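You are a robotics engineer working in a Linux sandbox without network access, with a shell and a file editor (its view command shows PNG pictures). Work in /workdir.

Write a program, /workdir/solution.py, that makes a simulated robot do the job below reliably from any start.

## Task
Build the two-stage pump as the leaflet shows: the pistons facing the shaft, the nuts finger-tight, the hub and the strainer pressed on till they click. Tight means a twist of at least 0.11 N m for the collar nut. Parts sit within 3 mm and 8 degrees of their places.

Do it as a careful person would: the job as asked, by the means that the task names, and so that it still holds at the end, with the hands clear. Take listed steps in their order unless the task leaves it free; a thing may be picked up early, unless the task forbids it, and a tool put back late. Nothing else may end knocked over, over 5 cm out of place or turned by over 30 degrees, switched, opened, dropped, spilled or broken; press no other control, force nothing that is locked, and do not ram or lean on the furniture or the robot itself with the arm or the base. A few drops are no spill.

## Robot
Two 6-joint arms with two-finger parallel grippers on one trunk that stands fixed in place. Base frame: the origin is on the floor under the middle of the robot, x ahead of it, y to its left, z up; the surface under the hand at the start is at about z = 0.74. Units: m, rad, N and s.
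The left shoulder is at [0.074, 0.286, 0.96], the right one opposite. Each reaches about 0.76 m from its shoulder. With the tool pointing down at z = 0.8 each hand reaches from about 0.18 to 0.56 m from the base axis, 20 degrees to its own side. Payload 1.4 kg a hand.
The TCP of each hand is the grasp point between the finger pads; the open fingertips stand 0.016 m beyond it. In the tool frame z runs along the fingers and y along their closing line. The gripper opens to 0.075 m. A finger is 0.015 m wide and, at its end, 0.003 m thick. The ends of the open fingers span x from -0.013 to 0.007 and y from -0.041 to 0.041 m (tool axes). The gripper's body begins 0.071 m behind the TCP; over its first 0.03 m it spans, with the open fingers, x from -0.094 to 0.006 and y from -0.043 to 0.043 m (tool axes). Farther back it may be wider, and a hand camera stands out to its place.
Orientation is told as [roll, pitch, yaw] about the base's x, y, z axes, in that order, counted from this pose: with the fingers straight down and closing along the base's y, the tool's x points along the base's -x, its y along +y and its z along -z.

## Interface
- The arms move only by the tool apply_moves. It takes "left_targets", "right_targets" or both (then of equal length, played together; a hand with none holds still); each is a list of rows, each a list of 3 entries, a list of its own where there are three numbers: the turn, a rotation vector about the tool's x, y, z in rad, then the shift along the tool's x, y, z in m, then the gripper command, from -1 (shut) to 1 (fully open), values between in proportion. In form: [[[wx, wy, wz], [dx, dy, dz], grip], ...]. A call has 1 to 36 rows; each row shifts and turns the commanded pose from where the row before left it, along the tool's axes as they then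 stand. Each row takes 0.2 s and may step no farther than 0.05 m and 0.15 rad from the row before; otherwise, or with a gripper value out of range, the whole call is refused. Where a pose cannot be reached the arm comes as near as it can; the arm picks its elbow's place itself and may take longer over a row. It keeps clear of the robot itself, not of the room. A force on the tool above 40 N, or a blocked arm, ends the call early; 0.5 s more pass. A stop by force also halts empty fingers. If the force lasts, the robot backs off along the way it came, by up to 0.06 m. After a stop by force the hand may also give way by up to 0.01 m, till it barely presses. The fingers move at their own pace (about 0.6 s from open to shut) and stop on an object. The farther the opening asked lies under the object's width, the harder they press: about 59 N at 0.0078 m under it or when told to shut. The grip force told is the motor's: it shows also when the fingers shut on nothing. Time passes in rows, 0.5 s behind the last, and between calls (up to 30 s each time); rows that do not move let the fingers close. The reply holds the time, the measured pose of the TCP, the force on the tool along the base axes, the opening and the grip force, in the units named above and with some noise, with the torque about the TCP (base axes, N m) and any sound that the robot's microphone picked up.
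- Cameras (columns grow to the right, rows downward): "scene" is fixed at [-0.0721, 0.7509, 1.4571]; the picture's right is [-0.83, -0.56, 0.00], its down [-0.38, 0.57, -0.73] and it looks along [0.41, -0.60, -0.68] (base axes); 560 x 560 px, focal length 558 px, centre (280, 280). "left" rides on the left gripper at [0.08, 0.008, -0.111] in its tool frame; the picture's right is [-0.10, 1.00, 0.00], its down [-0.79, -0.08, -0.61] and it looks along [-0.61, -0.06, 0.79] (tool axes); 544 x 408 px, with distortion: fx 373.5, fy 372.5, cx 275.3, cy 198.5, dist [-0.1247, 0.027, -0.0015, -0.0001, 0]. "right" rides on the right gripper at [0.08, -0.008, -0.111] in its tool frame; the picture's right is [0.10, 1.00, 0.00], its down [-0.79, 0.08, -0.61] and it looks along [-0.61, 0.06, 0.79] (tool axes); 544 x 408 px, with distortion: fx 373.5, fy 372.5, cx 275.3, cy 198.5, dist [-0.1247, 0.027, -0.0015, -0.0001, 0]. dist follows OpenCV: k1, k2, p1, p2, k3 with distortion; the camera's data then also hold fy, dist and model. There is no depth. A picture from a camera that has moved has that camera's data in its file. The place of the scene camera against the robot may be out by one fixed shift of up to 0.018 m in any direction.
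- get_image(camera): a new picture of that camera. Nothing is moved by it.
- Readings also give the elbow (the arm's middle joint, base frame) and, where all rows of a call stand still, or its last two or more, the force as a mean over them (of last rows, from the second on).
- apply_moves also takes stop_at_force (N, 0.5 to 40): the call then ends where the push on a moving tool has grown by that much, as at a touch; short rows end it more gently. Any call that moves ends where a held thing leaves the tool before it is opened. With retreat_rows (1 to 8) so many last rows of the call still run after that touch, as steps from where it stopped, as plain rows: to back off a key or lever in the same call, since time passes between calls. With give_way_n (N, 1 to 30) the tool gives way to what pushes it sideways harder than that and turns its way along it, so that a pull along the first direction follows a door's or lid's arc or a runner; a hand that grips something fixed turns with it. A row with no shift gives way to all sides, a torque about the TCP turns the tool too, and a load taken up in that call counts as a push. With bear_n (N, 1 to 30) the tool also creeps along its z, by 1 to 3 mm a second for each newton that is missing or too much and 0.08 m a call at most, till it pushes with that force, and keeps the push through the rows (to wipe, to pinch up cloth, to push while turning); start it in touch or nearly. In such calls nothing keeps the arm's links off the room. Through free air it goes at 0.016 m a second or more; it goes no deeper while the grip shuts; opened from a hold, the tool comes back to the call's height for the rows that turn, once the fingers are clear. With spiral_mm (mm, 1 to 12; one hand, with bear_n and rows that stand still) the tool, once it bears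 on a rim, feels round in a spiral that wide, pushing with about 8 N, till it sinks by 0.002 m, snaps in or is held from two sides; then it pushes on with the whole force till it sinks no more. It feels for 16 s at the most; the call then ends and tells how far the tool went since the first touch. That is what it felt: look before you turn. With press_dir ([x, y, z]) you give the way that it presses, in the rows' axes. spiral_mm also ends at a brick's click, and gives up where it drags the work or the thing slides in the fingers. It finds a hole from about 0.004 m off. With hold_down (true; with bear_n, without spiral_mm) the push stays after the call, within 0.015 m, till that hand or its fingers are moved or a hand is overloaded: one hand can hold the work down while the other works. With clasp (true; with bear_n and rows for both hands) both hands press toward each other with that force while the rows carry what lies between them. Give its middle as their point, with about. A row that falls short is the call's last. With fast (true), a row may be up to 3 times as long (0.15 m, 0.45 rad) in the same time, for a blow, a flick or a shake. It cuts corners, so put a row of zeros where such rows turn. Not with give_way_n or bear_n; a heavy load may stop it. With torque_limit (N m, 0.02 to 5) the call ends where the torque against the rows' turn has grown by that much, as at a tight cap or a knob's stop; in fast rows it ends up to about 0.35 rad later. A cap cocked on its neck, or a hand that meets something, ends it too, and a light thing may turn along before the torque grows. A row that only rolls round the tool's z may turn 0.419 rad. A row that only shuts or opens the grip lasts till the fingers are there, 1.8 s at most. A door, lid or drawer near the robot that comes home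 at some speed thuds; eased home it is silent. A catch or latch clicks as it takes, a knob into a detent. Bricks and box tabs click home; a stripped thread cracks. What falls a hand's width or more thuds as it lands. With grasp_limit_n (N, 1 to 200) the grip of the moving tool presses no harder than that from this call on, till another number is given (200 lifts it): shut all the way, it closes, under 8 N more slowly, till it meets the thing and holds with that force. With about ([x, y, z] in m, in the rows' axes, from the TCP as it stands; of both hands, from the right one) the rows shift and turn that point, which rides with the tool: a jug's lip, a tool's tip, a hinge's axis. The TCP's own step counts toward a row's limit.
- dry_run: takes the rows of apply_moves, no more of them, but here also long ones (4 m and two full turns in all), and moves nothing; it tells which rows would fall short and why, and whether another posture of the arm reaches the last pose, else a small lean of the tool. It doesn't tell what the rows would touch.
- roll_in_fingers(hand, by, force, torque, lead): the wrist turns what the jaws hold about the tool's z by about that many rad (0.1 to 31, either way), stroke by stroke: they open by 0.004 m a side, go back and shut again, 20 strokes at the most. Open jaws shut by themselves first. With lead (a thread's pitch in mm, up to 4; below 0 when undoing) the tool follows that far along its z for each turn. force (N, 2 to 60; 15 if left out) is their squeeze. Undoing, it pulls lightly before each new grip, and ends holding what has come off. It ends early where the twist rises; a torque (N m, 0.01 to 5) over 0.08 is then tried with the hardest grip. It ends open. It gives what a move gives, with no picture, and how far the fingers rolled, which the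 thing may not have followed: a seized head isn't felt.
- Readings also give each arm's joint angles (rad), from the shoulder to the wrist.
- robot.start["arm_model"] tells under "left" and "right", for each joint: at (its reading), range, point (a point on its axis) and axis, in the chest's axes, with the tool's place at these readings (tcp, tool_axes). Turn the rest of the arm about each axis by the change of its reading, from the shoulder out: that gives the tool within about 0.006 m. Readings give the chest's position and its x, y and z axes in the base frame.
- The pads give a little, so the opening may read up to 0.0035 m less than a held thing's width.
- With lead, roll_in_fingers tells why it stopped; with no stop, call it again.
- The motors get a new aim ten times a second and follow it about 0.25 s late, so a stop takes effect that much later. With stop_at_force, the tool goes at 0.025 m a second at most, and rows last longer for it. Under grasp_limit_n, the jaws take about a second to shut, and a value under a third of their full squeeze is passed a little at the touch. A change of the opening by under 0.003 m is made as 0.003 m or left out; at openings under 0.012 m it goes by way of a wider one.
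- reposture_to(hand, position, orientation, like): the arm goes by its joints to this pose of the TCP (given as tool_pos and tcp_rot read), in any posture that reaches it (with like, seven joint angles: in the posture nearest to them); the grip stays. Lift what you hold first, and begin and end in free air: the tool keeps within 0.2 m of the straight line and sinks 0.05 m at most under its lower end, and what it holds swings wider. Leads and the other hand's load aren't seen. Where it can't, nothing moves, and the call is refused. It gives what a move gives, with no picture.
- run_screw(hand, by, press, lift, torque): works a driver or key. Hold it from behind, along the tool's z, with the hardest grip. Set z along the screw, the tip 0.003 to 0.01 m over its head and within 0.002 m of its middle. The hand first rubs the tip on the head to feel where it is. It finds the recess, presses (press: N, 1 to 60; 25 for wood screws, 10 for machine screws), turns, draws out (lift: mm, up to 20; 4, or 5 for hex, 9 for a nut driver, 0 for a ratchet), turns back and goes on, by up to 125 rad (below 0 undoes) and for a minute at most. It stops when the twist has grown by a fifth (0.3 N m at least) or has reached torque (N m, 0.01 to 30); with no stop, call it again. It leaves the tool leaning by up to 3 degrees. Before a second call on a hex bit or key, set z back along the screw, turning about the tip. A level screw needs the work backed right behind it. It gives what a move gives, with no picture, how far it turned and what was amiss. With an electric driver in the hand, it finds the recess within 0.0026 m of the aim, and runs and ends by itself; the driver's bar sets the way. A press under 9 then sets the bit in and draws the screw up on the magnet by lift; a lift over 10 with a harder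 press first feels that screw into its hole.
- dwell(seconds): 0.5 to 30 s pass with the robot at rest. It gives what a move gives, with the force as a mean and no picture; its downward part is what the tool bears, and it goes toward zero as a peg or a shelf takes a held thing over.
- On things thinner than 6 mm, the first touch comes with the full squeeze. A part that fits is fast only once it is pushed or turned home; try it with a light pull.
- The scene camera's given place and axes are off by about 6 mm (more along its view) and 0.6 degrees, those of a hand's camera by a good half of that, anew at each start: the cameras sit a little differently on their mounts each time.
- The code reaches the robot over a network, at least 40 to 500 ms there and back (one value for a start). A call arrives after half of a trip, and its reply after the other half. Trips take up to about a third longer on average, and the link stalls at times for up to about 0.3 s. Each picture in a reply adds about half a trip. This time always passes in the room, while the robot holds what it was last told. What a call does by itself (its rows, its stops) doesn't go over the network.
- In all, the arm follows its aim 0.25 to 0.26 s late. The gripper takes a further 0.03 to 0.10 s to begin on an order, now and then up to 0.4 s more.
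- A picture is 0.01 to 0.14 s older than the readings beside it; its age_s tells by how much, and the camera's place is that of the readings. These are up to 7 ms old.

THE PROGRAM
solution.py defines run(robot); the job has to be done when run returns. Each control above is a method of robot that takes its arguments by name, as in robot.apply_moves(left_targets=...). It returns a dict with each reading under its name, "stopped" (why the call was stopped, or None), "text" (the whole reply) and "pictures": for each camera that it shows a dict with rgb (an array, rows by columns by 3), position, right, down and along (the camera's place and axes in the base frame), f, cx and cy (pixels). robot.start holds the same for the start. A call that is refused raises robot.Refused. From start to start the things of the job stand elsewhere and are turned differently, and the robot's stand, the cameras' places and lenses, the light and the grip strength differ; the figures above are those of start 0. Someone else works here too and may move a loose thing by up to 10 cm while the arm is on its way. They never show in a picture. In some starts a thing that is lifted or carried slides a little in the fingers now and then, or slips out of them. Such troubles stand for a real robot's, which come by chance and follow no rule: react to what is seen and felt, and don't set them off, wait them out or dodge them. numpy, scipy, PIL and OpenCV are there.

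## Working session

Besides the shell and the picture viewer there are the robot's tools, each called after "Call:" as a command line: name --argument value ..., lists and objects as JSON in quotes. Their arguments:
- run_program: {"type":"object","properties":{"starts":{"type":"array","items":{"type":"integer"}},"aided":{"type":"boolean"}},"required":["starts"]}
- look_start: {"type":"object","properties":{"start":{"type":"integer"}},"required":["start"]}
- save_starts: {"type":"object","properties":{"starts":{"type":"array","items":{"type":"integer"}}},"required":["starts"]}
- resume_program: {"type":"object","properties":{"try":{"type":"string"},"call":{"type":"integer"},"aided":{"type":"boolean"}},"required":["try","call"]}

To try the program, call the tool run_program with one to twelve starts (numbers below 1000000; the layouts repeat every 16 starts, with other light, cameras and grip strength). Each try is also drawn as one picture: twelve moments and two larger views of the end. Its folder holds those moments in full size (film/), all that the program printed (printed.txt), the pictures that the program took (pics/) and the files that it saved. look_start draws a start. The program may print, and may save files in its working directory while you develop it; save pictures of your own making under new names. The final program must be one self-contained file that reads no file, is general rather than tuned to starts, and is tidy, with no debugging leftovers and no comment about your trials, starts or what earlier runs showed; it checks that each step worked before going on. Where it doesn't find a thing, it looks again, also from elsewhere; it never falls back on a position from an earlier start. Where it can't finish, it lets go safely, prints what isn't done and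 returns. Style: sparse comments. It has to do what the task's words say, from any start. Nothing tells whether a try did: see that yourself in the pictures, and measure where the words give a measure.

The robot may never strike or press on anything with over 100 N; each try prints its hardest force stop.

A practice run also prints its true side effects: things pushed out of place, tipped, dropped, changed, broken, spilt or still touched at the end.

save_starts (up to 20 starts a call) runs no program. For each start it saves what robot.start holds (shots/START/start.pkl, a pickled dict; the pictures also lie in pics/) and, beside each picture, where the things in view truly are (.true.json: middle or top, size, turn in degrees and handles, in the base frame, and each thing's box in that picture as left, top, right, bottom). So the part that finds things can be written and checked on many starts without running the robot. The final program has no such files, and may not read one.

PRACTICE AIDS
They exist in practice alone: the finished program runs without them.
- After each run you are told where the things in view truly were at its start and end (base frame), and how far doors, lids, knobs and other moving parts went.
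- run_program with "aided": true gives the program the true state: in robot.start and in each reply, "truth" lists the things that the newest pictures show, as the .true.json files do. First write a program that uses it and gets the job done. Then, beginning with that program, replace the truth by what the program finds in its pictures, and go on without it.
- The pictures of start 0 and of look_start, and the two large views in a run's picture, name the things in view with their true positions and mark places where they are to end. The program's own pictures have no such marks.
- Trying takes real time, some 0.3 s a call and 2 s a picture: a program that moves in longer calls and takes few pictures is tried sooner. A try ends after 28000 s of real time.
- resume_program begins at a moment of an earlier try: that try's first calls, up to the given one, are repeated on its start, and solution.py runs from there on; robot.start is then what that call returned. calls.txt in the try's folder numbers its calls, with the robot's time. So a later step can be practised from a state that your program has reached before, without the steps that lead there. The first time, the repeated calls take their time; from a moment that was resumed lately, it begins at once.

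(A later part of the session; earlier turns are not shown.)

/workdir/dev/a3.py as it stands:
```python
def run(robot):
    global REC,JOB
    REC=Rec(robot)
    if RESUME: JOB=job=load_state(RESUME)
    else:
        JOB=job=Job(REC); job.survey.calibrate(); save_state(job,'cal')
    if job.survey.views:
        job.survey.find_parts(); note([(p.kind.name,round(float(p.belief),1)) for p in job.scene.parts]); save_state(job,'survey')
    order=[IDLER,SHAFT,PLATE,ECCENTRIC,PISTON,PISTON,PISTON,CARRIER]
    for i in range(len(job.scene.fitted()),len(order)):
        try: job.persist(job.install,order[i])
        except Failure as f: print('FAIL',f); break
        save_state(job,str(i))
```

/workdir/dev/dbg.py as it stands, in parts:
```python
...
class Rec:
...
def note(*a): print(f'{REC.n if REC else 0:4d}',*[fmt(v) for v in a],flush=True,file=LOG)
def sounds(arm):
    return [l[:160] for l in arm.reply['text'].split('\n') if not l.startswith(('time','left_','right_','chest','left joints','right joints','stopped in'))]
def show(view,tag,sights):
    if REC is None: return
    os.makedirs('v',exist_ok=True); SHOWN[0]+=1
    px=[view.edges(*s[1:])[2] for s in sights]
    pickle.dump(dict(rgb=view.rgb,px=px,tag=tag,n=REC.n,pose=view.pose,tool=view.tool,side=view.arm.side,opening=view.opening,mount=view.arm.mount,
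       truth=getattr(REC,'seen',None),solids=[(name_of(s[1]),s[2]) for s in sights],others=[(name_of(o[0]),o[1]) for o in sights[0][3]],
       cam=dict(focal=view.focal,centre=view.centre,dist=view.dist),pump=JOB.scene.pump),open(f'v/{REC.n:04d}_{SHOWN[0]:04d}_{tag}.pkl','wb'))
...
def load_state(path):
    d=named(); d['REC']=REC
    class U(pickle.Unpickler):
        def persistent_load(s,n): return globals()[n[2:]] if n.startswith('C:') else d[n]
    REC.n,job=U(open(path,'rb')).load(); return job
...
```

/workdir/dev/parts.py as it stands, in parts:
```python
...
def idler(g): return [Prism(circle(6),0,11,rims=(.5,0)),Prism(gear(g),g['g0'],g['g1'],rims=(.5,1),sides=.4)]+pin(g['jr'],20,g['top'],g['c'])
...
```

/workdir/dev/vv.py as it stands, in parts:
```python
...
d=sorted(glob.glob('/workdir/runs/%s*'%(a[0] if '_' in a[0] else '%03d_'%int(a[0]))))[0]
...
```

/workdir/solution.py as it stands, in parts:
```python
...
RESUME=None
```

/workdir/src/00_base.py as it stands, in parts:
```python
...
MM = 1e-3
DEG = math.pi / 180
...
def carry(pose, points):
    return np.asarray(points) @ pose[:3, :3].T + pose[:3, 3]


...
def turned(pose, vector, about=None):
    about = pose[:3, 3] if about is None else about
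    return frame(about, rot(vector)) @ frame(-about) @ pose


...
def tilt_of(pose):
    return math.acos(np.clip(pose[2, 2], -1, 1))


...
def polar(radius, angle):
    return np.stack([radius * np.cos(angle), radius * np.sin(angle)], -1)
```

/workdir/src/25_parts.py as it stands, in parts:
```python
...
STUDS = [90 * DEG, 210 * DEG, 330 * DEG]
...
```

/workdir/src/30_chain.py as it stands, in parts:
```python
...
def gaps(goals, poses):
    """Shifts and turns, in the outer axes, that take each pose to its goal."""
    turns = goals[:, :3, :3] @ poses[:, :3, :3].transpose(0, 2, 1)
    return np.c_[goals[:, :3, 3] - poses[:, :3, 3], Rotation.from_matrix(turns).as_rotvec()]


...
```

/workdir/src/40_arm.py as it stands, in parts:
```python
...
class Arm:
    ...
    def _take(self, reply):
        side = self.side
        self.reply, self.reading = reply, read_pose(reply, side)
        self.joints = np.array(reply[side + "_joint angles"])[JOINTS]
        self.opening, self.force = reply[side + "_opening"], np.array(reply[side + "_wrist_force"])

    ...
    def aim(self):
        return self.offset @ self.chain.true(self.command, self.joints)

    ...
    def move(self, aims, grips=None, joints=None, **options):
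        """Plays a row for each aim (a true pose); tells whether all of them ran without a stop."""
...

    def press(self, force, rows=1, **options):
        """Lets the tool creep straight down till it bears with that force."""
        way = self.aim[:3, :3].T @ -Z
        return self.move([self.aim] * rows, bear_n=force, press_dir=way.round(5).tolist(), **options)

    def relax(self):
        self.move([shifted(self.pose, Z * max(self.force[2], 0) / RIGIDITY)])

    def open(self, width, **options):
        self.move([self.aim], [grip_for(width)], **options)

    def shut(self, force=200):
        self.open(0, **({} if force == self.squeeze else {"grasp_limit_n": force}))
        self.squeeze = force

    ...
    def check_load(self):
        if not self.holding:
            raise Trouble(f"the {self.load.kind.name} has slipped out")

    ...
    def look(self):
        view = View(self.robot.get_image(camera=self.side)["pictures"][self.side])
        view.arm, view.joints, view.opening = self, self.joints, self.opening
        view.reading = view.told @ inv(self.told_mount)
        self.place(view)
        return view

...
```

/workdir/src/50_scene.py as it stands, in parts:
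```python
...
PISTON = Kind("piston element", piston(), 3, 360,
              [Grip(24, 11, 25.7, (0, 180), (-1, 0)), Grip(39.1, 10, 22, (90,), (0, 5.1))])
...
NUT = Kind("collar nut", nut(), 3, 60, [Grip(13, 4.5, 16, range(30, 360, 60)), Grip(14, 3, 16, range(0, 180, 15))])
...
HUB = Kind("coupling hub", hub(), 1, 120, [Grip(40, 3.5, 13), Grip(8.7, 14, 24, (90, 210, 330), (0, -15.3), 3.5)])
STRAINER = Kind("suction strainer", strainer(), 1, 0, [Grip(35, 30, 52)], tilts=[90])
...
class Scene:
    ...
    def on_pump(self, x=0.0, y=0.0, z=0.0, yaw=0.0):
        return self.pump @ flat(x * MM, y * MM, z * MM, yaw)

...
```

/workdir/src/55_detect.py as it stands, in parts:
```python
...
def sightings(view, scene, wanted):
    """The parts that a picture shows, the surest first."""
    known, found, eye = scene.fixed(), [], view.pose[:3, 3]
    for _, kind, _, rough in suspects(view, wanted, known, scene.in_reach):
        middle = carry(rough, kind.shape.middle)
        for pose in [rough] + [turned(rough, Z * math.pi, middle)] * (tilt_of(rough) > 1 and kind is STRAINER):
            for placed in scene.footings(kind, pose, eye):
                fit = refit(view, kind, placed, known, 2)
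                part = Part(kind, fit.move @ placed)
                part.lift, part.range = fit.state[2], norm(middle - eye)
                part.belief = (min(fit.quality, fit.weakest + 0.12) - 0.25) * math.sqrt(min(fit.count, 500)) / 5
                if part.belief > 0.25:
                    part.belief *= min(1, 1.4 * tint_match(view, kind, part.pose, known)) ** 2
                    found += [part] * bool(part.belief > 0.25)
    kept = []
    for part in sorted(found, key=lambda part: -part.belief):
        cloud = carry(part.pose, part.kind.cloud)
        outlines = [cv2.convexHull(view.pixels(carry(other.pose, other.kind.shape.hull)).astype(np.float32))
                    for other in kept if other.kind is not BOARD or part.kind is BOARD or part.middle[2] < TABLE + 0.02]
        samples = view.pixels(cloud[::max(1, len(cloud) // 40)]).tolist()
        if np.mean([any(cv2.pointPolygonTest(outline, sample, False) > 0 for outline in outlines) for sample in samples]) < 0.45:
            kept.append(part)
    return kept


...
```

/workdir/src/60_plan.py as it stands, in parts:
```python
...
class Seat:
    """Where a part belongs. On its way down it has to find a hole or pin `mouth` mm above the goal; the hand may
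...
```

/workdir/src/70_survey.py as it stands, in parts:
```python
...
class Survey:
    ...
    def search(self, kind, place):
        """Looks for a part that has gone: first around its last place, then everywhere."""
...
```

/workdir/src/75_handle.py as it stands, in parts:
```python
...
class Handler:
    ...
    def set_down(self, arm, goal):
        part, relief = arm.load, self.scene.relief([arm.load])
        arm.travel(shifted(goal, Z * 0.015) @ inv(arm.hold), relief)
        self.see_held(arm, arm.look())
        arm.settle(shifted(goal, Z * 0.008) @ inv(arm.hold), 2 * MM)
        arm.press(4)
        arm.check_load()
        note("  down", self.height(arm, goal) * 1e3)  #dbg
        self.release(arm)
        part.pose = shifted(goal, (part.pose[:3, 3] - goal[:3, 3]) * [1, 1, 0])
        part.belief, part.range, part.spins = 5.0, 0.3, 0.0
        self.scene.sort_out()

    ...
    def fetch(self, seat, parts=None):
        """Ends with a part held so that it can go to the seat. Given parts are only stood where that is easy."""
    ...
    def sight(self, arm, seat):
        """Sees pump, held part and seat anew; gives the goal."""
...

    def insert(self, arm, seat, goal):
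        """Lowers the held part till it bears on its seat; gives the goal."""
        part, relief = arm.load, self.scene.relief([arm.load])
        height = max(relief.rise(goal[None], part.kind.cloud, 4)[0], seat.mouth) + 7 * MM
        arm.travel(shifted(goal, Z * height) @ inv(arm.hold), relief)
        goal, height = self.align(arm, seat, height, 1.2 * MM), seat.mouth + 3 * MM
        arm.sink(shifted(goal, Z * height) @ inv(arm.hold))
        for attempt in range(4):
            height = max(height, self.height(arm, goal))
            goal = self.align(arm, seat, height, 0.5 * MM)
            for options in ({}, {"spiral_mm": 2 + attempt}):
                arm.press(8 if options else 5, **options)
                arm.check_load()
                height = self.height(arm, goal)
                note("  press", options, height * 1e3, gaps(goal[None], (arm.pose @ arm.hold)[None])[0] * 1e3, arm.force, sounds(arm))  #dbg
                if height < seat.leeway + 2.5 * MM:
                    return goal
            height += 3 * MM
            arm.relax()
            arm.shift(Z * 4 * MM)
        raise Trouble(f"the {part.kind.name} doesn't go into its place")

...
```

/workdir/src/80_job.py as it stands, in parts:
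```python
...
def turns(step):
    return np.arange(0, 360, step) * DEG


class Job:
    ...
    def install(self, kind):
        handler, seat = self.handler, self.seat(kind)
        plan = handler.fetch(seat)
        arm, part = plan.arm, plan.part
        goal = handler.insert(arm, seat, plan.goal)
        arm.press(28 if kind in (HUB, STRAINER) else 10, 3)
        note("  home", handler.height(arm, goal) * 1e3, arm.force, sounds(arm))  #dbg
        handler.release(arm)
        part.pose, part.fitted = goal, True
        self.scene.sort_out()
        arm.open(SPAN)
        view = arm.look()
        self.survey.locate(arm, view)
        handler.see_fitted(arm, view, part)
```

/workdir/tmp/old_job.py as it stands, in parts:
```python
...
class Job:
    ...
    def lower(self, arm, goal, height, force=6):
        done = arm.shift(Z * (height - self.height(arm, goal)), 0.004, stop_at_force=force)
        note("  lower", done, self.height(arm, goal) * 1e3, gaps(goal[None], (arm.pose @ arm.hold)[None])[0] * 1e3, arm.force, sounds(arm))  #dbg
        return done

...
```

```bash
cd /workdir; tail -n +20 runs/015_start14/log.txt | grep -v "   pump" | cut -c1-190
```

```text
  49 STATE cal real 84 s sim 102
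  49 views 10 0.0513 0.0465
  67 ('shaft bearing', 5.0) ('gear board', 5.0) ('eccentric bearing', 5.0) ('drive spider', 5.0) ('piston element', 4.2) ('piston element', 4.1) ('idler gear', 3.8) ('bronze spacer', 3.8) ('
  67 STATE survey real 142 s sim 162
  67 idler gear left 0.948 True tool [19.6 -0.0] [0.551 0.074 0.761] 12
  69   seen drive spider shaft bearing piston element idler gear piston element suction strainer collar nut suction strainer suction strainer [0.2 -0.8 0.0 0.0 0.0 7.3]
  71   part 0.497 0.389 251 [0.2 -0.4 3.5 0.0 -0.0 -4.3]
  75   part 0.508 0.392 256 [-1.2 0.5 0.2 0.0 -0.0 -1.7]
  84   closed 11 12 [-2.3 -0.3 -1.7 -1.2 -2.6 1.2] [-1.500 0.900 -0.600]
  86   held 0.408 182 [0.1 -0.0 -0.0 -1.3 -3.1 20.6] wide 0.413 [-0.2 -0.0 0.2 -2.6 -15.0 22.1]
  88   held 0.497 185 [-0.7 0.0 -1.9 -0.6 -5.9 26.2] wide 0.512 [-0.3 -0.0 -2.3 -1.0 -19.4 27.3]
  88   align [3.0 -2.0 0.5 -1.1 -6.6 -20.0]
  92   held 0.523 183 [0.3 0.0 -0.3 -0.2 -3.7 3.5] wide 0.525 [0.5 -0.0 -0.4 -0.6 -10.4 3.3]
  92   align [-0.9 0.6 0.6 3.8 4.0 -6.5]
  94   held 0.523 183 [0.1 -0.0 -0.1 -0.2 -2.4 0.8] wide 0.525 [0.1 -0.0 -0.1 -0.6 -9.2 0.2]
  94   align [0.1 0.7 -0.2 3.6 0.6 -2.1]
  99   press {} 17.1 [-0.1 -0.3 -17.1 -1.0 0.5 3.6] [-0.800 0.500 0.200] 
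 100   press {'spiral_mm': 2} 1.58 [-1.3 -1.1 -1.1 2.6 13.7 16.3] [-1.7 1.6 4.7] the left tool went since the first touch: [0.0003, 0.0001, -0.0002]
 101   home 1.45 [-1.9 1.5 11.4] 
 106   fitted idler gear 0.578 194 [0.2 -0.6 0.7 21.8 5.1 -6.6] [0.4 -30.4 21.7 19.9 10.7 517.0]
 106 STATE 0 real 214 s sim 227
 106 drive shaft left 0.00304 True tool [0.000 -0.000] [0.224 0.164 0.790] 15
 108   seen drive shaft [-0.7 0.8 0.0 0.0 0.0 7.8]
 110   part 0.508 0.464 335 [0.8 1.1 3.5 0.0 0.0 1.9]
 114   closed 14.3 15 [-0.2 -0.3 -0.2 2.2 -3.4 -1.5] [0.600 0.500 0.000]
 116   held 0.567 254 [-0.5 -0.2 0.3 -2.4 4.3 -2.8] wide 0.571 [-0.7 -0.2 0.7 -3.3 2.6 -4.6]
 118   held 0.527 254 [-0.1 -0.0 0.1 -0.6 1.4 -4.8] wide 0.529 [-0.2 0.0 0.2 -1.0 0.9 -5.5]
 118   fitted idler gear 0.66 124 [-0.1 0.1 -0.1 -8.0 -3.8 10.4] [0.3 -30.4 21.6 13.1 4.9 527.4]
 118   align [3.3 -1.0 -0.1 5.4 3.0 7.3]
 121   held 0.533 254 [0.003 0.030 0.013 0.505 0.255 -0.858] wide 0.533 [0.017 0.026 -0.007 0.670 0.403 -0.682]
 121   fitted idler gear 0.664 146 [0.007 -0.037 0.030 -0.450 0.413 -1.061] [0.3 -30.4 21.6 12.6 5.2 526.3]
 121   align [-0.7 1.4 0.2 0.7 -1.8 -1.1]
 126   held 0.537 254 [-0.0 0.0 0.0 0.6 -0.6 3.7] wide 0.539 [-0.1 0.0 0.1 0.9 -1.5 4.5]
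 126   fitted idler gear 0.66 150 [-0.0 -0.0 0.0 -1.9 -0.7 -1.4] [0.3 -30.4 21.6 10.9 4.0 524.9]
 126   align [-0.0 -0.7 1.2 1.3 3.9 -3.0]
 128   press {} 16.7 [-0.1 0.2 -16.7 1.7 4.8 -1.0] [1.6 -1.2 -1.5] 
 129   press {'spiral_mm': 2} 1.53 [0.2 -1.5 -1.0 -7.1 -15.7 5.7] [-2.5 0.7 5.5] the left tool went since the first touch: [0.0002, 0.0001, -0.0001]
 130   home 1.79 [1.8 -1.8 9.2] 
 135   throw [-1.5 -3.2 -10.4 -2.8 0.0 -4.3 -6.1 -8.5 -8.5 -10.1]
 135   fitted drive shaft 0.515 295 [0.2 0.2 0.1 -1.1 12.8 -20.0] [0.2 -0.0 21.1 4.3 12.5 -859.1]
 135 STATE 1 real 273 s sim 279
 135 port plate left 0.561 True tool [7.0 -0.0] [0.270 0.506 0.749] 37
 137   seen port plate [0.9 2.0 -0.0 0.0 -0.0 22.4]
 139   part 0.639 0.619 598 [-0.1 -0.0 3.8 0.0 0.0 -0.0]
 146   closed 37 37 [0.4 -0.8 -0.8 -2.6 0.8 -3.0] [0.100 0.100 -0.200]
 148   held 0.122 554 [-1.0 0.2 -0.1 -0.5 -0.3 34.2] wide 0.654 [-0.7 0.3 -11.7 -3.6 -1.4 10.2]
 149 TROUBLE the left arm didn't arrive
 149 views 5 0.003 0.01
 151 port plate left 0.556 True tool [7.0 0.0] [0.270 0.506 0.749] 37
 153   seen port plate [-1.0 1.4 -0.0 0.0 0.0 31.6]
 155   part 0.607 0.58 600 [-0.5 -0.2 3.8 0.0 -0.0 0.0]
 161   closed 36.7 37 [-0.5 -0.1 -0.1 -1.7 1.3 1.7] [1.3 1.2 3.8]
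 163   held 0.686 550 [-0.8 -0.0 -0.1 -0.0 -0.4 -5.4] wide 0.686 [-0.8 -0.0 -0.1 0.0 -0.4 -5.6]
 165   held 0.635 551 [-0.215 0.047 0.173 -0.872 0.154 0.145] wide 0.636 [-0.217 0.055 0.180 -1.225 0.195 -0.056]
 165   align [0.3 -1.0 0.8 4.2 1.4 -6.9]
 167   held 0.631 542 [0.003 0.011 0.027 -0.455 0.745 -0.527] wide 0.631 [0.002 0.016 0.030 -0.616 0.829 -0.814]
 167   align [-0.4 0.1 -0.1 -2.1 -5.3 1.1]
 168   press {} 50.1 [0.4 -0.8 -50.1 -2.1 -5.3 1.2] [0.5 -0.3 -1.6] 
 169   press {'spiral_mm': 2} -0.675 [-1.8 -2.1 1.2 -1.8 -33.0 26.9] [-6.4 0.4 5.7] the left tool went since the first touch: [-0.0001, 0.0, -0.0009]
 170   home -0.651 [-7.2 2.1 6.9] 
 175   fitted port plate 0.689 409 [0.0 -0.0 0.1 -2.5 -2.1 -15.5] [0.0 -0.0 45.9 -2.5 -2.1 -15.5]
 175 STATE 2 real 367 s sim 361
 176 eccentric bearing left 0.0385 True tool [-0.000 0.000] [0.405 -0.031 0.747] 40
 178   seen eccentric bearing collar nut piston element [-1.6 -1.2 0.0 0.0 0.0 0.0]
 180   part 0.683 0.635 328 [-0.232 -0.242 -0.546 -0.000 -0.000 -0.000]
 189   closed 38.2 40 [1.0 0.8 1.2 -2.4 4.8 -2.2] [3.1 -1.9 2.2]
 191   held 0.654 281 [0.7 0.1 -0.5 -0.4 -7.9 -0.0] wide 0.666 [1.2 0.1 -1.2 -0.7 -22.4 -0.0]
 193   held 0.694 281 [0.1 -0.0 -0.2 -0.3 -4.3 0.0] wide 0.693 [0.3 -0.0 -0.4 -0.7 -9.9 0.0]
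 193   throw [-0.7 -4.8 -8.0 -8.7 -11.1 -9.5 0.0 -4.5 -7.6 -7.1]
 193   fitted drive shaft 0.581 103 [0.2 -0.1 -0.0 4.4 12.8 -0.0] [0.1 0.1 21.1 -2.9 -2.8 2910.7]
 193   align [-8.6 2.7 2.0 -6.0 -2.2 -9.7]
 197   held 0.698 281 [0.1 -0.0 -0.1 -0.3 -3.6 0.0] wide 0.699 [0.2 -0.0 -0.3 -0.7 -7.7 0.0]
 197   throw [0.0 -15.0 -18.5 -13.5 -7.6 -13.5 -16.0 -18.2 -21.8 -16.8]
 197   fitted drive shaft 0.514 96 [0.1 0.0 0.0 -0.9 -0.7 8.8] [0.1 0.1 21.1 -2.1 -4.2 2919.6]
 197   align [-1.0 -0.5 0.4 1.4 6.9 12.4]
 200   held 0.636 217 [0.1 0.0 -0.1 0.0 -2.6 0.0] wide 0.639 [0.2 0.0 -0.2 0.2 -7.3 0.0]
 200   throw [0.0 -9.2 -11.3 -8.0 -5.3 -8.6 -9.1 -11.9 -14.4 -10.2]
 200   fitted drive shaft 0.533 110 [-0.0 0.0 0.0 0.4 -2.8 -0.7] [0.1 0.1 21.1 2.1 -4.1 2918.9]
 200   align [0.5 0.1 -0.1 5.2 11.8 -0.7]
 205   press {} 13.2 [0.6 0.3 -13.2 -0.3 -0.0 0.1] [0.800 -0.700 -0.400] 
 206   press {'spiral_mm': 2} -2.46 [-0.5 -0.6 3.4 -0.5 -8.7 7.9] [1.7 -2.4 9.1] the left tool went since the first touch: [0.0, 0.0003, -0.0005]
 207   home -2.92 [0.4 -1.4 9.4] 
 212   fitted eccentric bearing 0.635 258 [-0.7 -0.5 -0.5 8.6 -16.4 -0.0] [-2.2 0.4 63.2 3.4 -16.8 -851.0]
 212 STATE 3 real 463 s sim 426
 213 piston element left 1.82 True tool [25.1 -0.0] [0.333 -0.202 0.753] 24
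 215   seen collar nut piston element [8.6 -4.6 0.0 -0.0 -0.0 3126.8]
 215 piston element right 2.82 False tool [0.000 -0.000] [0.341 -0.206 0.753] 24
 218   seen piston element collar nut collar nut [2.3 -4.1 0.0 0.0 -0.0 -3139.5]
 218 piston element left 1.88 True tool [25.1 0.0] [0.333 -0.204 0.753] 24
 221   seen piston element collar nut [1.5 1.9 0.0 0.0 -0.0 2.5]
 223   part 0.691 0.654 206 [1.0 0.3 -1.1 -0.0 -0.0 -1.7]
 231   closed 23.8 24 [0.2 0.2 -0.5 -1.3 2.8 1.2] [-1.1 2.8 -0.4]
 233   held 0.688 152 [0.1 0.1 0.6 -0.1 -8.6 6.8] wide 0.689 [0.0 0.1 0.7 0.1 -12.7 9.5]
 235   held 0.648 139 [-0.1 0.1 0.1 0.7 -2.4 9.0] wide 0.65 [-0.2 0.1 0.3 1.9 -5.0 13.6]
 235   align [2.5 -1.9 2.4 2.8 -3.6 -17.2]
 237   held 0.667 156 [-0.090 0.027 0.044 0.550 -1.289 1.412] wide 0.668 [-0.2 0.0 0.1 1.6 -2.6 3.0]
 237   align [-0.4 -0.6 -0.0 -1.5 3.2 -7.4]
 239   held 0.667 147 [0.0 0.0 -0.1 0.6 0.9 2.1] wide 0.665 [0.0 0.0 -0.1 1.6 0.9 3.7]
 239   align [0.5 0.3 -0.2 -1.4 -0.4 5.4]
 244   press {} 44 [-0.0 0.6 -44.0 -2.3 -5.3 -1.8] [-0.600 0.300 -0.300] 
 245   press {'spiral_mm': 2} -0.363 [-2.2 0.7 1.4 0.3 1.2 1.9] [-2.5 1.7 10.0] the left tool went since the first touch: [0.0, 0.0, -0.0002]
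 246   home -0.832 [-5.9 3.2 10.2] 
 251   fitted piston element 0.452 57.3 [0.1 -0.1 0.1 6.7 5.3 5.4] [40.7 -23.7 52.9 7.9 3.4 -518.2]
 251 STATE 4 real 579 s sim 512
 251 piston element right 0.429 True tool [13.9 0.0] [0.568 -0.262 0.753] 24
 254   seen piston element collar nut [0.5 -0.8 -0.0 0.0 -0.0 10.0]
 256   part 0.666 0.645 219 [-0.4 1.4 2.9 -0.0 -0.0 3.2]
 259   part 0.675 0.66 218 [-0.4 -0.6 1.0 -0.0 -0.0 -2.5]
 266   closed 23.8 24 [-1.9 0.2 -1.8 0.1 -6.2 -2.1] [-3.6 -0.7 0.6]
 268   held 0.649 158 [-0.2 -0.0 0.1 -0.2 -2.8 -0.1] wide 0.647 [-0.3 -0.0 0.2 -0.7 -4.8 -1.9]
 270   held 0.682 158 [0.135 0.010 -0.089 -0.265 0.470 1.389] wide 0.685 [0.2 0.0 -0.2 -0.7 0.8 1.7]
 270   align [-1.3 1.6 5.8 15.1 5.2 -6.7]
 277   held 0.669 158 [-0.023 -0.002 0.024 -0.169 -0.032 0.644] wide 0.669 [-0.042 0.002 0.045 -0.478 -0.070 0.895]
 277   align [0.6 -0.7 -0.5 -2.7 0.1 3.6]
 282   press {} 43.9 [-0.1 0.8 -43.9 0.2 -0.3 0.0] [2.2 1.8 -1.0] 
 283   press {'spiral_mm': 2} 0.233 [0.7 -0.5 0.6 -13.8 15.2 6.3] [0.8 0.0 8.4] the right tool went since the first touch: [0.0001, 0.0001, 0.0]
 284   home 0.275 [0.4 -1.4 9.1] 
 289   fitted piston element 0.735 161 [-0.3 0.1 0.2 -3.8 -5.8 -14.7] [-40.4 -23.5 53.0 -8.9 3.0 -2632.7]
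 289 STATE 5 real 702 s sim 579
 289 piston element left 0.544 True tool [13.9 0.0] [0.474 -0.030 0.753] 24
 292   seen drive spider piston element collar nut collar nut [5.5 -6.1 0.0 0.0 -0.0 -3141.3]
 292 piston element right 3.12 False tool [7.0 -0.0] [0.468 -0.024 0.753] 24
 295   seen piston element drive spider collar nut collar nut suction strainer suction strainer [1.1 -1.8 0.0 -0.0 0.0 3.0]
 297   part 0.726 0.701 199 [0.5 -0.5 0.1 -0.0 -0.0 -6.0]
 302   closed 23.8 24 [-0.3 -0.4 -0.6 -0.4 1.7 1.0] [1.8 2.2 1.7]
 304   held 0.692 145 [-0.1 0.0 0.3 -0.4 -9.2 -0.9] wide 0.7 [-0.1 0.1 0.4 -0.8 -16.3 -0.6]
 306   held 0.645 145 [0.0 0.0 0.1 -0.2 -1.9 2.4] wide 0.645 [0.0 0.1 0.1 -0.5 -3.2 3.1]
 308   down 10.1
 311 piston element left 0.112 True tool [-0.000 -0.000] [0.298 -0.046 0.753] 24
 314   seen piston element bronze spacer collar nut [0.1 -4.0 0.0 -0.0 -0.0 1.8]
 316   part 0.679 0.659 226 [-0.6 -0.5 -1.0 -0.0 -0.0 3.7]
 324   closed 23.8 24 [-0.4 0.1 -0.7 0.1 -0.1 2.8] [0.300 -0.800 0.600]
 326   held 0.65 165 [-1.0 -0.0 -0.3 0.2 -8.8 1.6] wide 0.655 [-1.2 -0.0 -0.1 0.2 -14.2 1.0]
 328   held 0.65 166 [0.0 -0.1 -0.0 0.4 -5.6 -5.5] wide 0.663 [0.0 -0.1 -0.0 0.8 -9.5 -6.0]
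 328   align [1.5 -0.4 -2.1 14.8 -1.0 3.7]
 335   held 0.652 166 [-0.0 0.0 0.1 0.3 -1.8 0.5] wide 0.653 [-0.1 0.0 0.1 0.9 -3.1 1.0]
 335   align [-0.1 -1.2 0.9 0.7 2.6 -3.5]
 340   held 0.649 166 [-0.0 0.0 0.1 0.3 -1.6 1.3] wide 0.648 [-0.1 0.0 0.1 0.7 -2.5 1.2]
 340   align [-0.1 -0.6 -1.4 0.2 -2.2 1.2]
 345   press {} 44.2 [0.2 0.3 -44.2 -1.2 4.0 -1.8] [0.100 -0.400 -1.000] 
 346   press {'spiral_mm': 2} -0.189 [-0.6 -1.0 0.9 -24.2 6.2 2.7] [-2.6 0.6 7.4] the left tool went since the first touch: [0.0, 0.0, 0.0003]
 347   home -0.326 [-2.7 1.2 10.7] 
 352   fitted piston element 0.706 184 [-0.1 0.2 0.0 -8.6 3.0 -1.8] [-0.2 46.9 52.8 -9.1 -4.4 1569.0]
 352 STATE 6 real 890 s sim 698
 352 bearing carrier left 0.0172 True tool [0.000 -0.000] [0.490 0.459 0.750] 43
 354   seen bearing carrier [-0.5 -0.8 0.0 -0.0 -0.0 2.2]
 356   part 0.621 0.617 688 [0.0 0.3 1.7 -0.0 -0.0 0.6]
 365   closed 42.5 43 [0.6 -0.2 0.2 0.5 -1.9 -2.3] [4.2 1.0 1.2]
 367   held 0.645 627 [0.7 -0.0 1.1 -0.0 3.5 -2.8] wide 0.644 [0.7 -0.0 1.2 0.2 4.1 -2.6]
 369   held 0.55 627 [-0.053 -0.017 0.096 1.090 -0.550 -0.283] wide 0.551 [-0.1 -0.0 0.1 1.8 -0.6 -0.0]
 369   align [0.4 5.1 1.4 -3.4 0.3 -2.8]
 371   held 0.551 627 [-0.062 0.009 0.055 0.459 0.218 -0.209] wide 0.551 [-0.062 0.005 0.062 0.885 0.202 -0.038]
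 371   align [0.0 0.4 -0.0 -2.5 -0.2 -4.7]
 375   held 0.564 601 [0.045 -0.053 -0.065 -0.065 -0.992 1.331] wide 0.564 [0.051 -0.055 -0.082 -0.266 -1.249 1.282]
 375   align [-1.1 -1.0 0.6 1.7 1.4 1.1]
 380   held 0.57 602 [0.048 -0.026 -0.109 -0.471 -0.638 -0.408] wide 0.571 [0.048 -0.021 -0.113 -0.721 -0.707 -0.519]
 380   align [0.4 1.0 -0.2 0.5 -0.8 -2.1]
 385   held 0.564 603 [-0.001 -0.001 0.040 -0.100 0.260 -0.499] wide 0.565 [-0.001 -0.001 0.039 -0.167 0.183 -0.502]
 385   align [0.9 0.3 -0.1 -2.0 -3.5 1.5]
 390   press {} 18.6 [0.2 -0.9 -18.6 -2.0 -3.5 -1.5] [0.200 -0.200 -1.000] 
 391   press {'spiral_mm': 2} 0.0901 [-1.1 -1.8 0.3 15.1 -6.1 -27.3] [-3.5 -2.1 4.3] the left tool went since the first touch: [0.0001, 0.0, -0.0002]
 392   home 0.561 [1.0 -7.3 11.3] 
 397   fitted bearing carrier 0.575 561 [-0.0 -0.0 0.2 -5.7 -4.2 3.2] [-0.0 -0.0 78.9 -5.7 -4.2 3.2]
 397 STATE 7 real 1033 s sim 767
```

View /workdir/runs/015_start14/film.png

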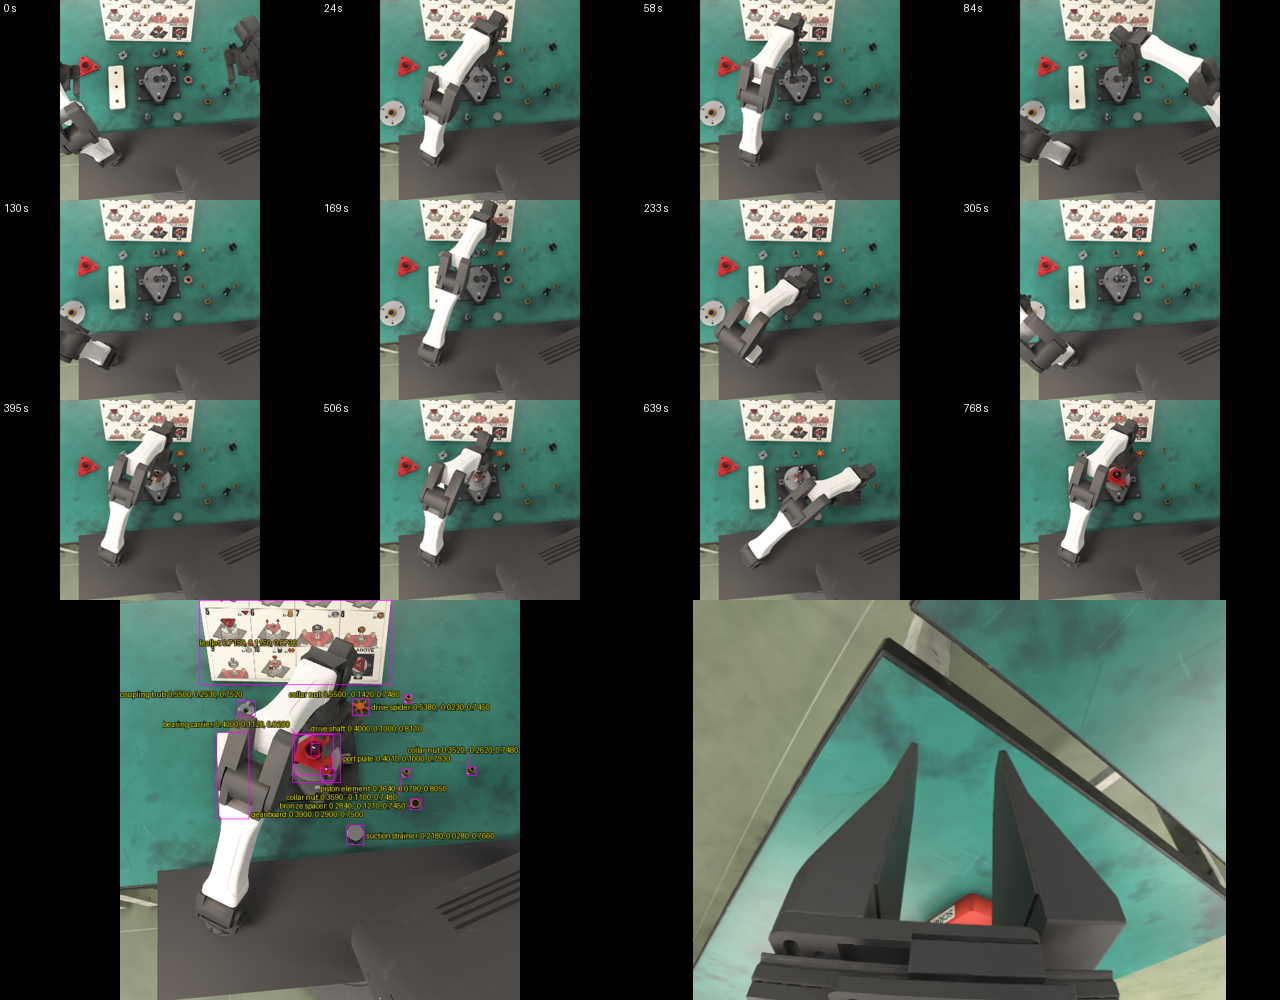

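```bash
cd /workdir
grep -v "^   " runs/015_start14/mycalls.txt | awk '$1>=140 && $1<=150' | cut -c1-420; grep spiral runs/015_start14/mycalls.txt | sed 's/.*spiral_mm/spiral/' | cut -c1-60; python - <<'E'
import re
cpu=wall=0; ic=0
for l in open('/workdir/runs/015_start14/mycalls.txt'):
    m=re.search(r'cpu ([\d.]+) wall ([\d.]+)',l)
    if m: cpu+=float(m[1]); wall+=float(m[2]); ic+=float(m[2])*('get_image' in l)
print(cpu,wall,ic)
E
python dev/vv.py 15 139:part 148:held 155:part 163:held 215:stock 218:stock -n 3
```

```text
140 apply_moves left rows 1 {} cpu 0.15 wall 0.78 sim 1.5 | [0.285, 0.5051, 0.7809] [0.1, -0.2, -0.9] [0.0, 0.0, 0.04] op 0.046 |  
141 apply_moves left rows 2 {'stop_at_force': 7} cpu 0.01 wall 0.81 sim 1.3 | [0.2852, 0.5049, 0.7708] [0.2, -0.3, 0.5] [-0.01, 0.02, -0.02] op 0.046 |  
142 apply_moves left rows 1 {'stop_at_force': 7} cpu 0.01 wall 0.67 sim 0.9 | [0.2835, 0.5051, 0.767] [0.5, 0.3, 0.6] [-0.03, 0.03, 0.0] op 0.046 |  
143 apply_moves left rows 1 {'stop_at_force': 7} cpu 0.00 wall 0.99 sim 1.0 | [0.2828, 0.5051, 0.7663] [-0.1, -0.6, 0.9] [0.05, 0.0, 0.01] op 0.046 |  
144 apply_moves left rows 1 {'stop_at_force': 7} cpu 0.00 wall 1.11 sim 1.0 | [0.2835, 0.5053, 0.7673] [1.1, 0.5, -2.5] [0.0, -0.01, 0.05] op 0.046 |  
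145 apply_moves left rows 1 {'stop_at_force': 7} cpu 0.01 wall 0.62 sim 1.0 | [0.2835, 0.5052, 0.7673] [0.6, 0.5, -1.5] [0.0, 0.01, 0.02] op 0.046 |  
146 apply_moves left rows 1 {} cpu 0.01 wall 1.44 sim 1.7 | [0.2841, 0.5053, 0.7682] [0.1, 0.1, -0.2] [0.03, -0.05, -0.04] op 0.037 |  
147 apply_moves left rows 1 {} cpu 0.00 wall 0.87 sim 0.9 | [0.2838, 0.5047, 0.7794] [-0.2, -0.7, -1.4] [0.01, -0.04, -0.02] op 0.0375 |  
148 get_image  rows 0 {'camera': 'left'} cpu 0.00 wall 1.16 sim 0.0 | None None None op None |  
149 apply_moves left rows 31 {} cpu 1.33 wall 1.15 sim 2.3 | [0.284, 0.5051, 0.7811] [-0.3, 0.5, -1.9] [-0.02, -0.01, -0.01] op 0.0 | stopped in row 1 (left hand): the held thing left the tool; the commanded pose is now the measured one ['stopped in row 1 (left hand): the held thing left the tool; the commanded pose is now the measured one']
150 apply_moves left rows 24 {} cpu 0.72 wall 3.29 sim 6.3 | [0.1975, 0.4564, 0.9082] [0.8, 0.6, 0.5] [0.0, -0.03, 0.04] op 0.0 |  
spiral': 2} cpu 0.01 wall 23.01 sim 18.2 | [0.3933, 0.0683, 
spiral': 2} cpu 0.01 wall 21.63 sim 18.1 | [0.3979, 0.0967, 
spiral': 2} cpu 0.01 wall 30.28 sim 20.4 | [0.3998, 0.0965, 
spiral': 2} cpu 0.00 wall 41.67 sim 18.4 | [0.3968, 0.0951, 
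spiral': 2} cpu 0.00 wall 46.79 sim 20.0 | [0.4364, 0.0729, 
spiral': 2} cpu 0.01 wall 64.41 sim 20.0 | [0.36, 0.0637, 0.
spiral': 2} cpu 0.00 wall 78.51 sim 19.9 | [0.3976, 0.1411, 
spiral': 2} cpu 0.01 wall 75.28 sim 18.6 | [0.3989, 0.0976, 
55.56999999999987 975.07 116.37
6
```

View /workdir/tmp/v.png

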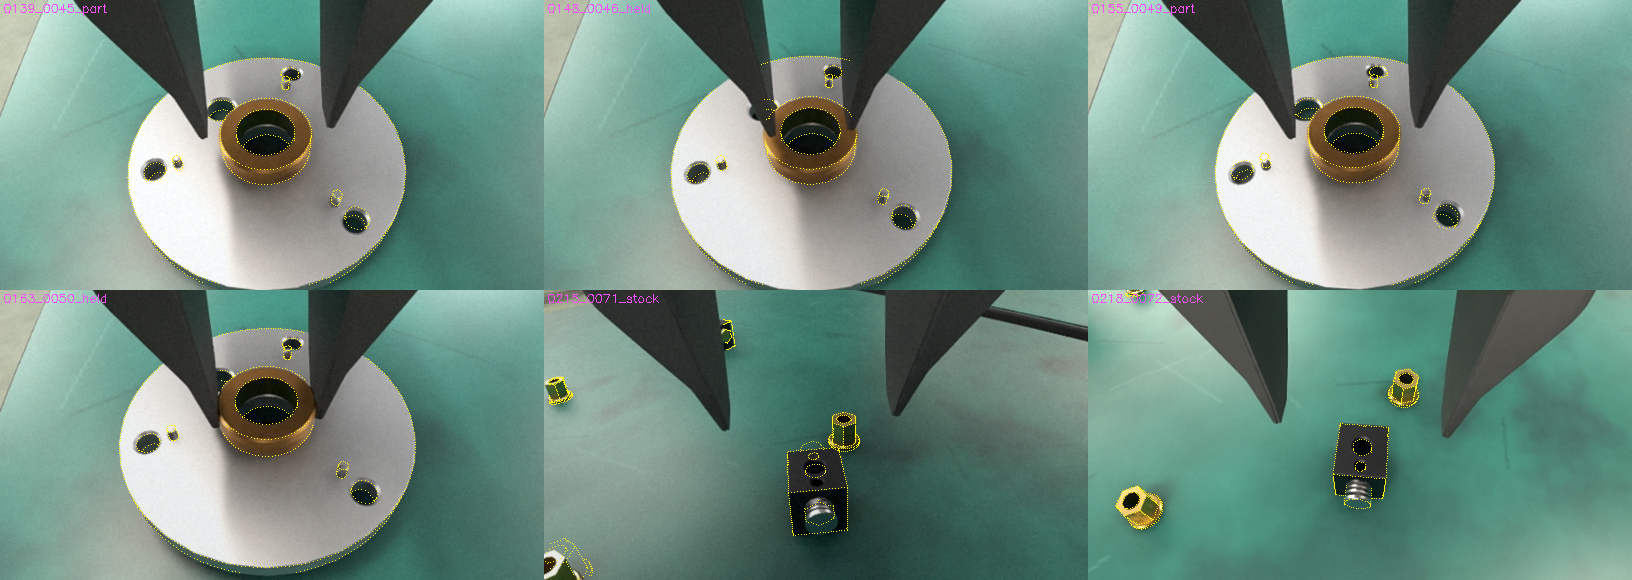

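```bash
cd /workdir; python - <<'E'
s=open('src/55_detect.py').read()
s=s.replace('''        middle = carry(rough, kind.shape.middle)
        for pose in [rough] + [turned(rough, Z * math.pi, middle)] * (tilt_of(rough) > 1 and kind is STRAINER):
''','''        middle = carry(rough, X * -1.5 * MM if kind is PISTON else kind.shape.middle)
        for pose in [rough] + [turned(rough, Z * math.pi, middle)] * (kind is PISTON or kind is STRAINER and tilt_of(rough) > 1):
''')
open('src/55_detect.py','w').write(s)
s=open('src/40_arm.py').read()
s=s.replace('''    def press(self, force, rows=1, **options):
        """Lets the tool creep straight down till it bears with that force."""
        way = self.aim[:3, :3].T @ -Z
        return self.move([self.aim] * rows, bear_n''','''    def press(self, force, depth=0.0, **options):
        """Lets the tool creep straight down, for about that depth, till it bears with that force."""
        way = self.aim[:3, :3].T @ -Z
        return self.move([self.aim] * min(int(max(depth, 0) / 0.003) + 4, 36), bear_n''')
open('src/40_arm.py','w').write(s)
s=open('src/75_handle.py').read()
s=s.replace('''        arm.press(4)
''','''        arm.press(4, 0.014)
''')
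s=s.replace('''            for options in ({}, {"spiral_mm": 2 + attempt}):
                arm.press(8 if options else 5, **options)
                arm.check_load()
                height = self.height(arm, goal)
                note("  press", options, height * 1e3, gaps(goal[None], (arm.pose @ arm.hold)[None])[0] * 1e3, arm.force, sounds(arm))  #dbg
                if height < seat.leeway + 2.5 * MM:
                    return goal
            height += 3 * MM
''','''            if self.lower(arm, goal, seat.leeway):
                return goal
            arm.press(8, spiral_mm=2 + attempt)
            note("  spiral", self.height(arm, goal) * 1e3, arm.force, sounds(arm))  #dbg
            if self.lower(arm, goal, seat.leeway):
                return goal
            height = self.height(arm, goal) + 3 * MM
''')
s=s.replace('''    def insert(self, arm''','''    def lower(self, arm, goal, leeway):
        """Presses lightly for as long as the part sinks; tells whether it has come near enough to the goal."""
        before = np.inf
        while before - 1.5 * MM > (height := self.height(arm, goal)) > leeway + 2.5 * MM:
            before = height
            arm.press(6, height)
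            arm.check_load()
            note("  press", self.height(arm, goal) * 1e3, gaps(goal[None], (arm.pose @ arm.hold)[None])[0] * 1e3, arm.force, sounds(arm))  #dbg
        return height <= leeway + 2.5 * MM

    def insert(self, arm''')
open('src/75_handle.py','w').write(s)
s=open('src/80_job.py').read()
s=s.replace("arm.press(28 if kind in (HUB, STRAINER) else 10, 3)","arm.press(28 if kind in (HUB, STRAINER) else 10, 0.01 * (kind in (HUB, STRAINER)))")
open('src/80_job.py','w').write(s)
E
cat > dev/n1.py <<'E'
def tr(name):
    return [(t['centre'],t['yaw'],t['tilt']) for t in (REC.seen or []) if t['name']==name and t['centre'][2]>.8]
def st(arm,goal,tag):
    r=arm.reply; note(tag,'h %.2f'%(Handler.height(arm,goal)*1e3),gaps(goal[None],(arm.pose@arm.hold)[None])[0]*1e3,'F',arm.force,'T',r[arm.side+'_wrist_torque'],'op',arm.opening*1e3,r[arm.side+'_grip_force'],sounds(arm),{k:v for k,v in r.items() if not k.startswith(('left_','right_','chest','time','text','stopped','pictures','truth'))})
def run(robot):
    global REC,JOB
    REC=Rec(robot); JOB=job=load_state(RESUME); h=job.handler
    seat=Seat(NUT,[job.scene.on_pump(*polar(47,STUDS[0]),86,y) for y in turns(15)],9,9)
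    plan=h.fetch(seat); arm=plan.arm
    goal=h.insert(arm,seat,plan.goal); st(arm,goal,'in')
    arm.press(4,.006); st(arm,goal,'pressed')
    h.sight(arm,seat); note(tr('collar nut'))
    axis=goal[:3,3]
    def sweep(a,**o):
        n=int(abs(a)/.14)+1; aim=arm.aim
        return arm.move([turned(aim,Z*a*k/n,axis) for k in range(1,n+1)],**o)
    for i in range(3):
        way=(arm.aim[:3,:3].T@-Z).round(5).tolist()
        sweep(-60*DEG,bear_n=3,press_dir=way); st(arm,goal,'turned')
        h.sight(arm,seat); note(tr('collar nut'))
        arm.relax(); arm.open(.021); sweep(60*DEG); arm.look(); note(tr('collar nut')); arm.shut(15); st(arm,goal,'shut')
    arm.open(.021)
    for i in range(3):
        arm._take(REC.roll_in_fingers(hand=arm.side,by=12,force=15,torque=0.15,lead=1.25)); arm.command=arm.reading; st(arm,goal,'rolled')
        v=arm.look(); note(tr('collar nut')); show(v,'nut',[(v,NUT.shape,goal,())])
        print(arm.reply['text'][-600:])
E
./mk dbg n1 -r 15:7
```

```text
015_start14 [' 397 STATE 7 real 1033 s sim 767\n']
2214 lines
```

Call:
resume_program --try "015_start14" --call 397 --aided true

```text
start 14: the program ran to its end; ended at 868 s after 63 calls; force stops 0; side effects: tp cover is still touched; tp nut is still touched; picture: runs/016_start14/film.png
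truly, at the start (base frame, m): drive shaft middle [0.227, 0.158, 0.79], turned 148.0 degrees; idler gear middle [0.548, 0.054, 0.761], turned 108.0 degrees; port plate middle [0.286, 0.496, 0.749], turned 122.0 degrees; eccentric bearing middle [0.397, -0.045, 0.747], turned 6.0 degrees; piston element middle [0.461, -0.041, 0.753], turned -49.0 degrees; piston element middle [0.32, -0.213, 0.753], turned -37.0 degrees; piston element middle [0.549, -0.282, 0.753], turned -162.0 degrees; bearing carrier middle [0.502, 0.439, 0.749], turned -40.0 degrees; shaft bearing middle [0.545, 0.093, 0.745], turned 174.0 degrees; bronze spacer middle [0.284, -0.121, 0.745], turned -106.0 degrees; drive spider middle [0.538, -0.023, 0.745], turned -85.0 degrees; collar nut middle [0.352, -0.262, 0.748], turned -139.0 degrees; collar nut middle [0.359, -0.11, 0.748], turned -127.0 degrees; collar nut middle [0.55, -0.142, 0.748], turned 19.0 degrees; coupling hub middle [0.55, 0.253, 0.752], turned -149.0 degrees; suction strainer middle [0.218, 0.028, 0.766], turned -68.0 degrees
truly, at the end (base frame, m): drive shaft middle [0.4, 0.1, 0.811], turned 166.0 degrees; port plate middle [0.401, 0.1, 0.793], turned -90.0 degrees; eccentric bearing middle [0.398, 0.1, 0.809], turned -5.0 degrees; piston element middle [0.4, 0.142, 0.805], turned 90.0 degrees; piston element middle [0.437, 0.079, 0.805], turned -31.0 degrees; piston element middle [0.364, 0.079, 0.805], turned -151.0 degrees; bearing carrier middle [0.401, 0.111, 0.828], turned -90.0 degrees; shaft bearing middle [0.545, 0.093, 0.745], turned 174.0 degrees; bronze spacer middle [0.284, -0.121, 0.745], turned -106.0 degrees; drive spider middle [0.538, -0.023, 0.745], turned -85.0 degrees; collar nut middle [0.352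, -0.262, 0.748], turned -139.0 degrees; collar nut middle [0.4, 0.147, 0.84], turned -72.0 degrees; collar nut middle [0.55, -0.142, 0.748], turned 19.0 degrees; suction strainer middle [0.218, 0.028, 0.766], turned -68.0 degrees; gear board middle [0.39, 0.29, 0.75], turned -90.0 degrees; leaflet middle [0.715, 0.115, 0.873], turned -96.0 degrees
s: [0.279, 0.386, 0.0, 1.934, 0.667, 1.497, 1.365]
left_elbow: [0.1748, 0.2669, 1.205]
right_tool_pos: [0.1942, -0.5129, 0.9522]
right_tcp_rot: [-0.026, -0.018, -1.037]
right_wrist_force: [0.9, -0.5, -0.3]
right_mean force: [-0.06, 0.12, 0.03]
right_wrist_torque: [-0.04, -0.01, -0.04]
right_opening: 0.0318
right_grip_force: 0.1
right_joint angles: [-0.997, 0.08, 0.0, 1.85, 1.194, 1.599, 0.04]
right_elbow: [0.0819, -0.334, 1.2231]
chest position: [-0.0, 0.0, 0.9602]
chest axes: [[1.0, 0.0, 0.0], [0.0, 1.0, 0.0], [0.0, 0.0, 1.0]]
fingers rolled: 1.571
strokes: 2
stopped: the grip shut on nothing
: [0.279, 0.387, 0.0, 1.934, 0.667, 1.497, 1.365]
left_elbow: [0.1748, 0.2669, 1.205]
right_tool_pos: [0.1942, -0.5129, 0.9522]
right_tcp_rot: [-0.026, -0.018, -1.037]
right_wrist_force: [0.1, 0.1, 0.5]
right_mean force: [0.15, 0.0, 0.17]
right_wrist_torque: [-0.03, 0.0, 0.0]
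right_opening: 0.0318
right_grip_force: 0.0
right_joint angles: [-0.997, 0.08, 0.0, 1.85, 1.194, 1.599, 0.04]
right_elbow: [0.0819, -0.334, 1.2231]
chest position: [-0.0, 0.0, 0.9602]
chest axes: [[1.0, 0.0, 0.0], [0.0, 1.0, 0.0], [0.0, 0.0, 1.0]]
fingers rolled: 0.0
strokes: 0
stopped: the jaws are shut, and hold nothing
79, 0.387, 0.0, 1.934, 0.667, 1.497, 1.365]
left_elbow: [0.1751, 0.2671, 1.2041]
right_tool_pos: [0.1942, -0.5129, 0.9522]
right_tcp_rot: [-0.026, -0.018, -1.037]
right_wrist_force: [0.7, -0.6, -0.3]
right_mean force: [-0.11, -0.25, 0.06]
right_wrist_torque: [0.01, 0.01, 0.0]
right_opening: 0.0318
right_grip_force: 0.0
right_joint angles: [-0.997, 0.08, 0.0, 1.85, 1.194, 1.599, 0.04]
right_elbow: [0.0819, -0.334, 1.2231]
chest position: [-0.0, 0.0, 0.9602]
chest axes: [[1.0, 0.0, 0.0], [0.0, 1.0, 0.0], [0.0, 0.0, 1.0]]
fingers rolled: 0.0
strokes: 0
stopped: the jaws are shut, and hold nothing
```

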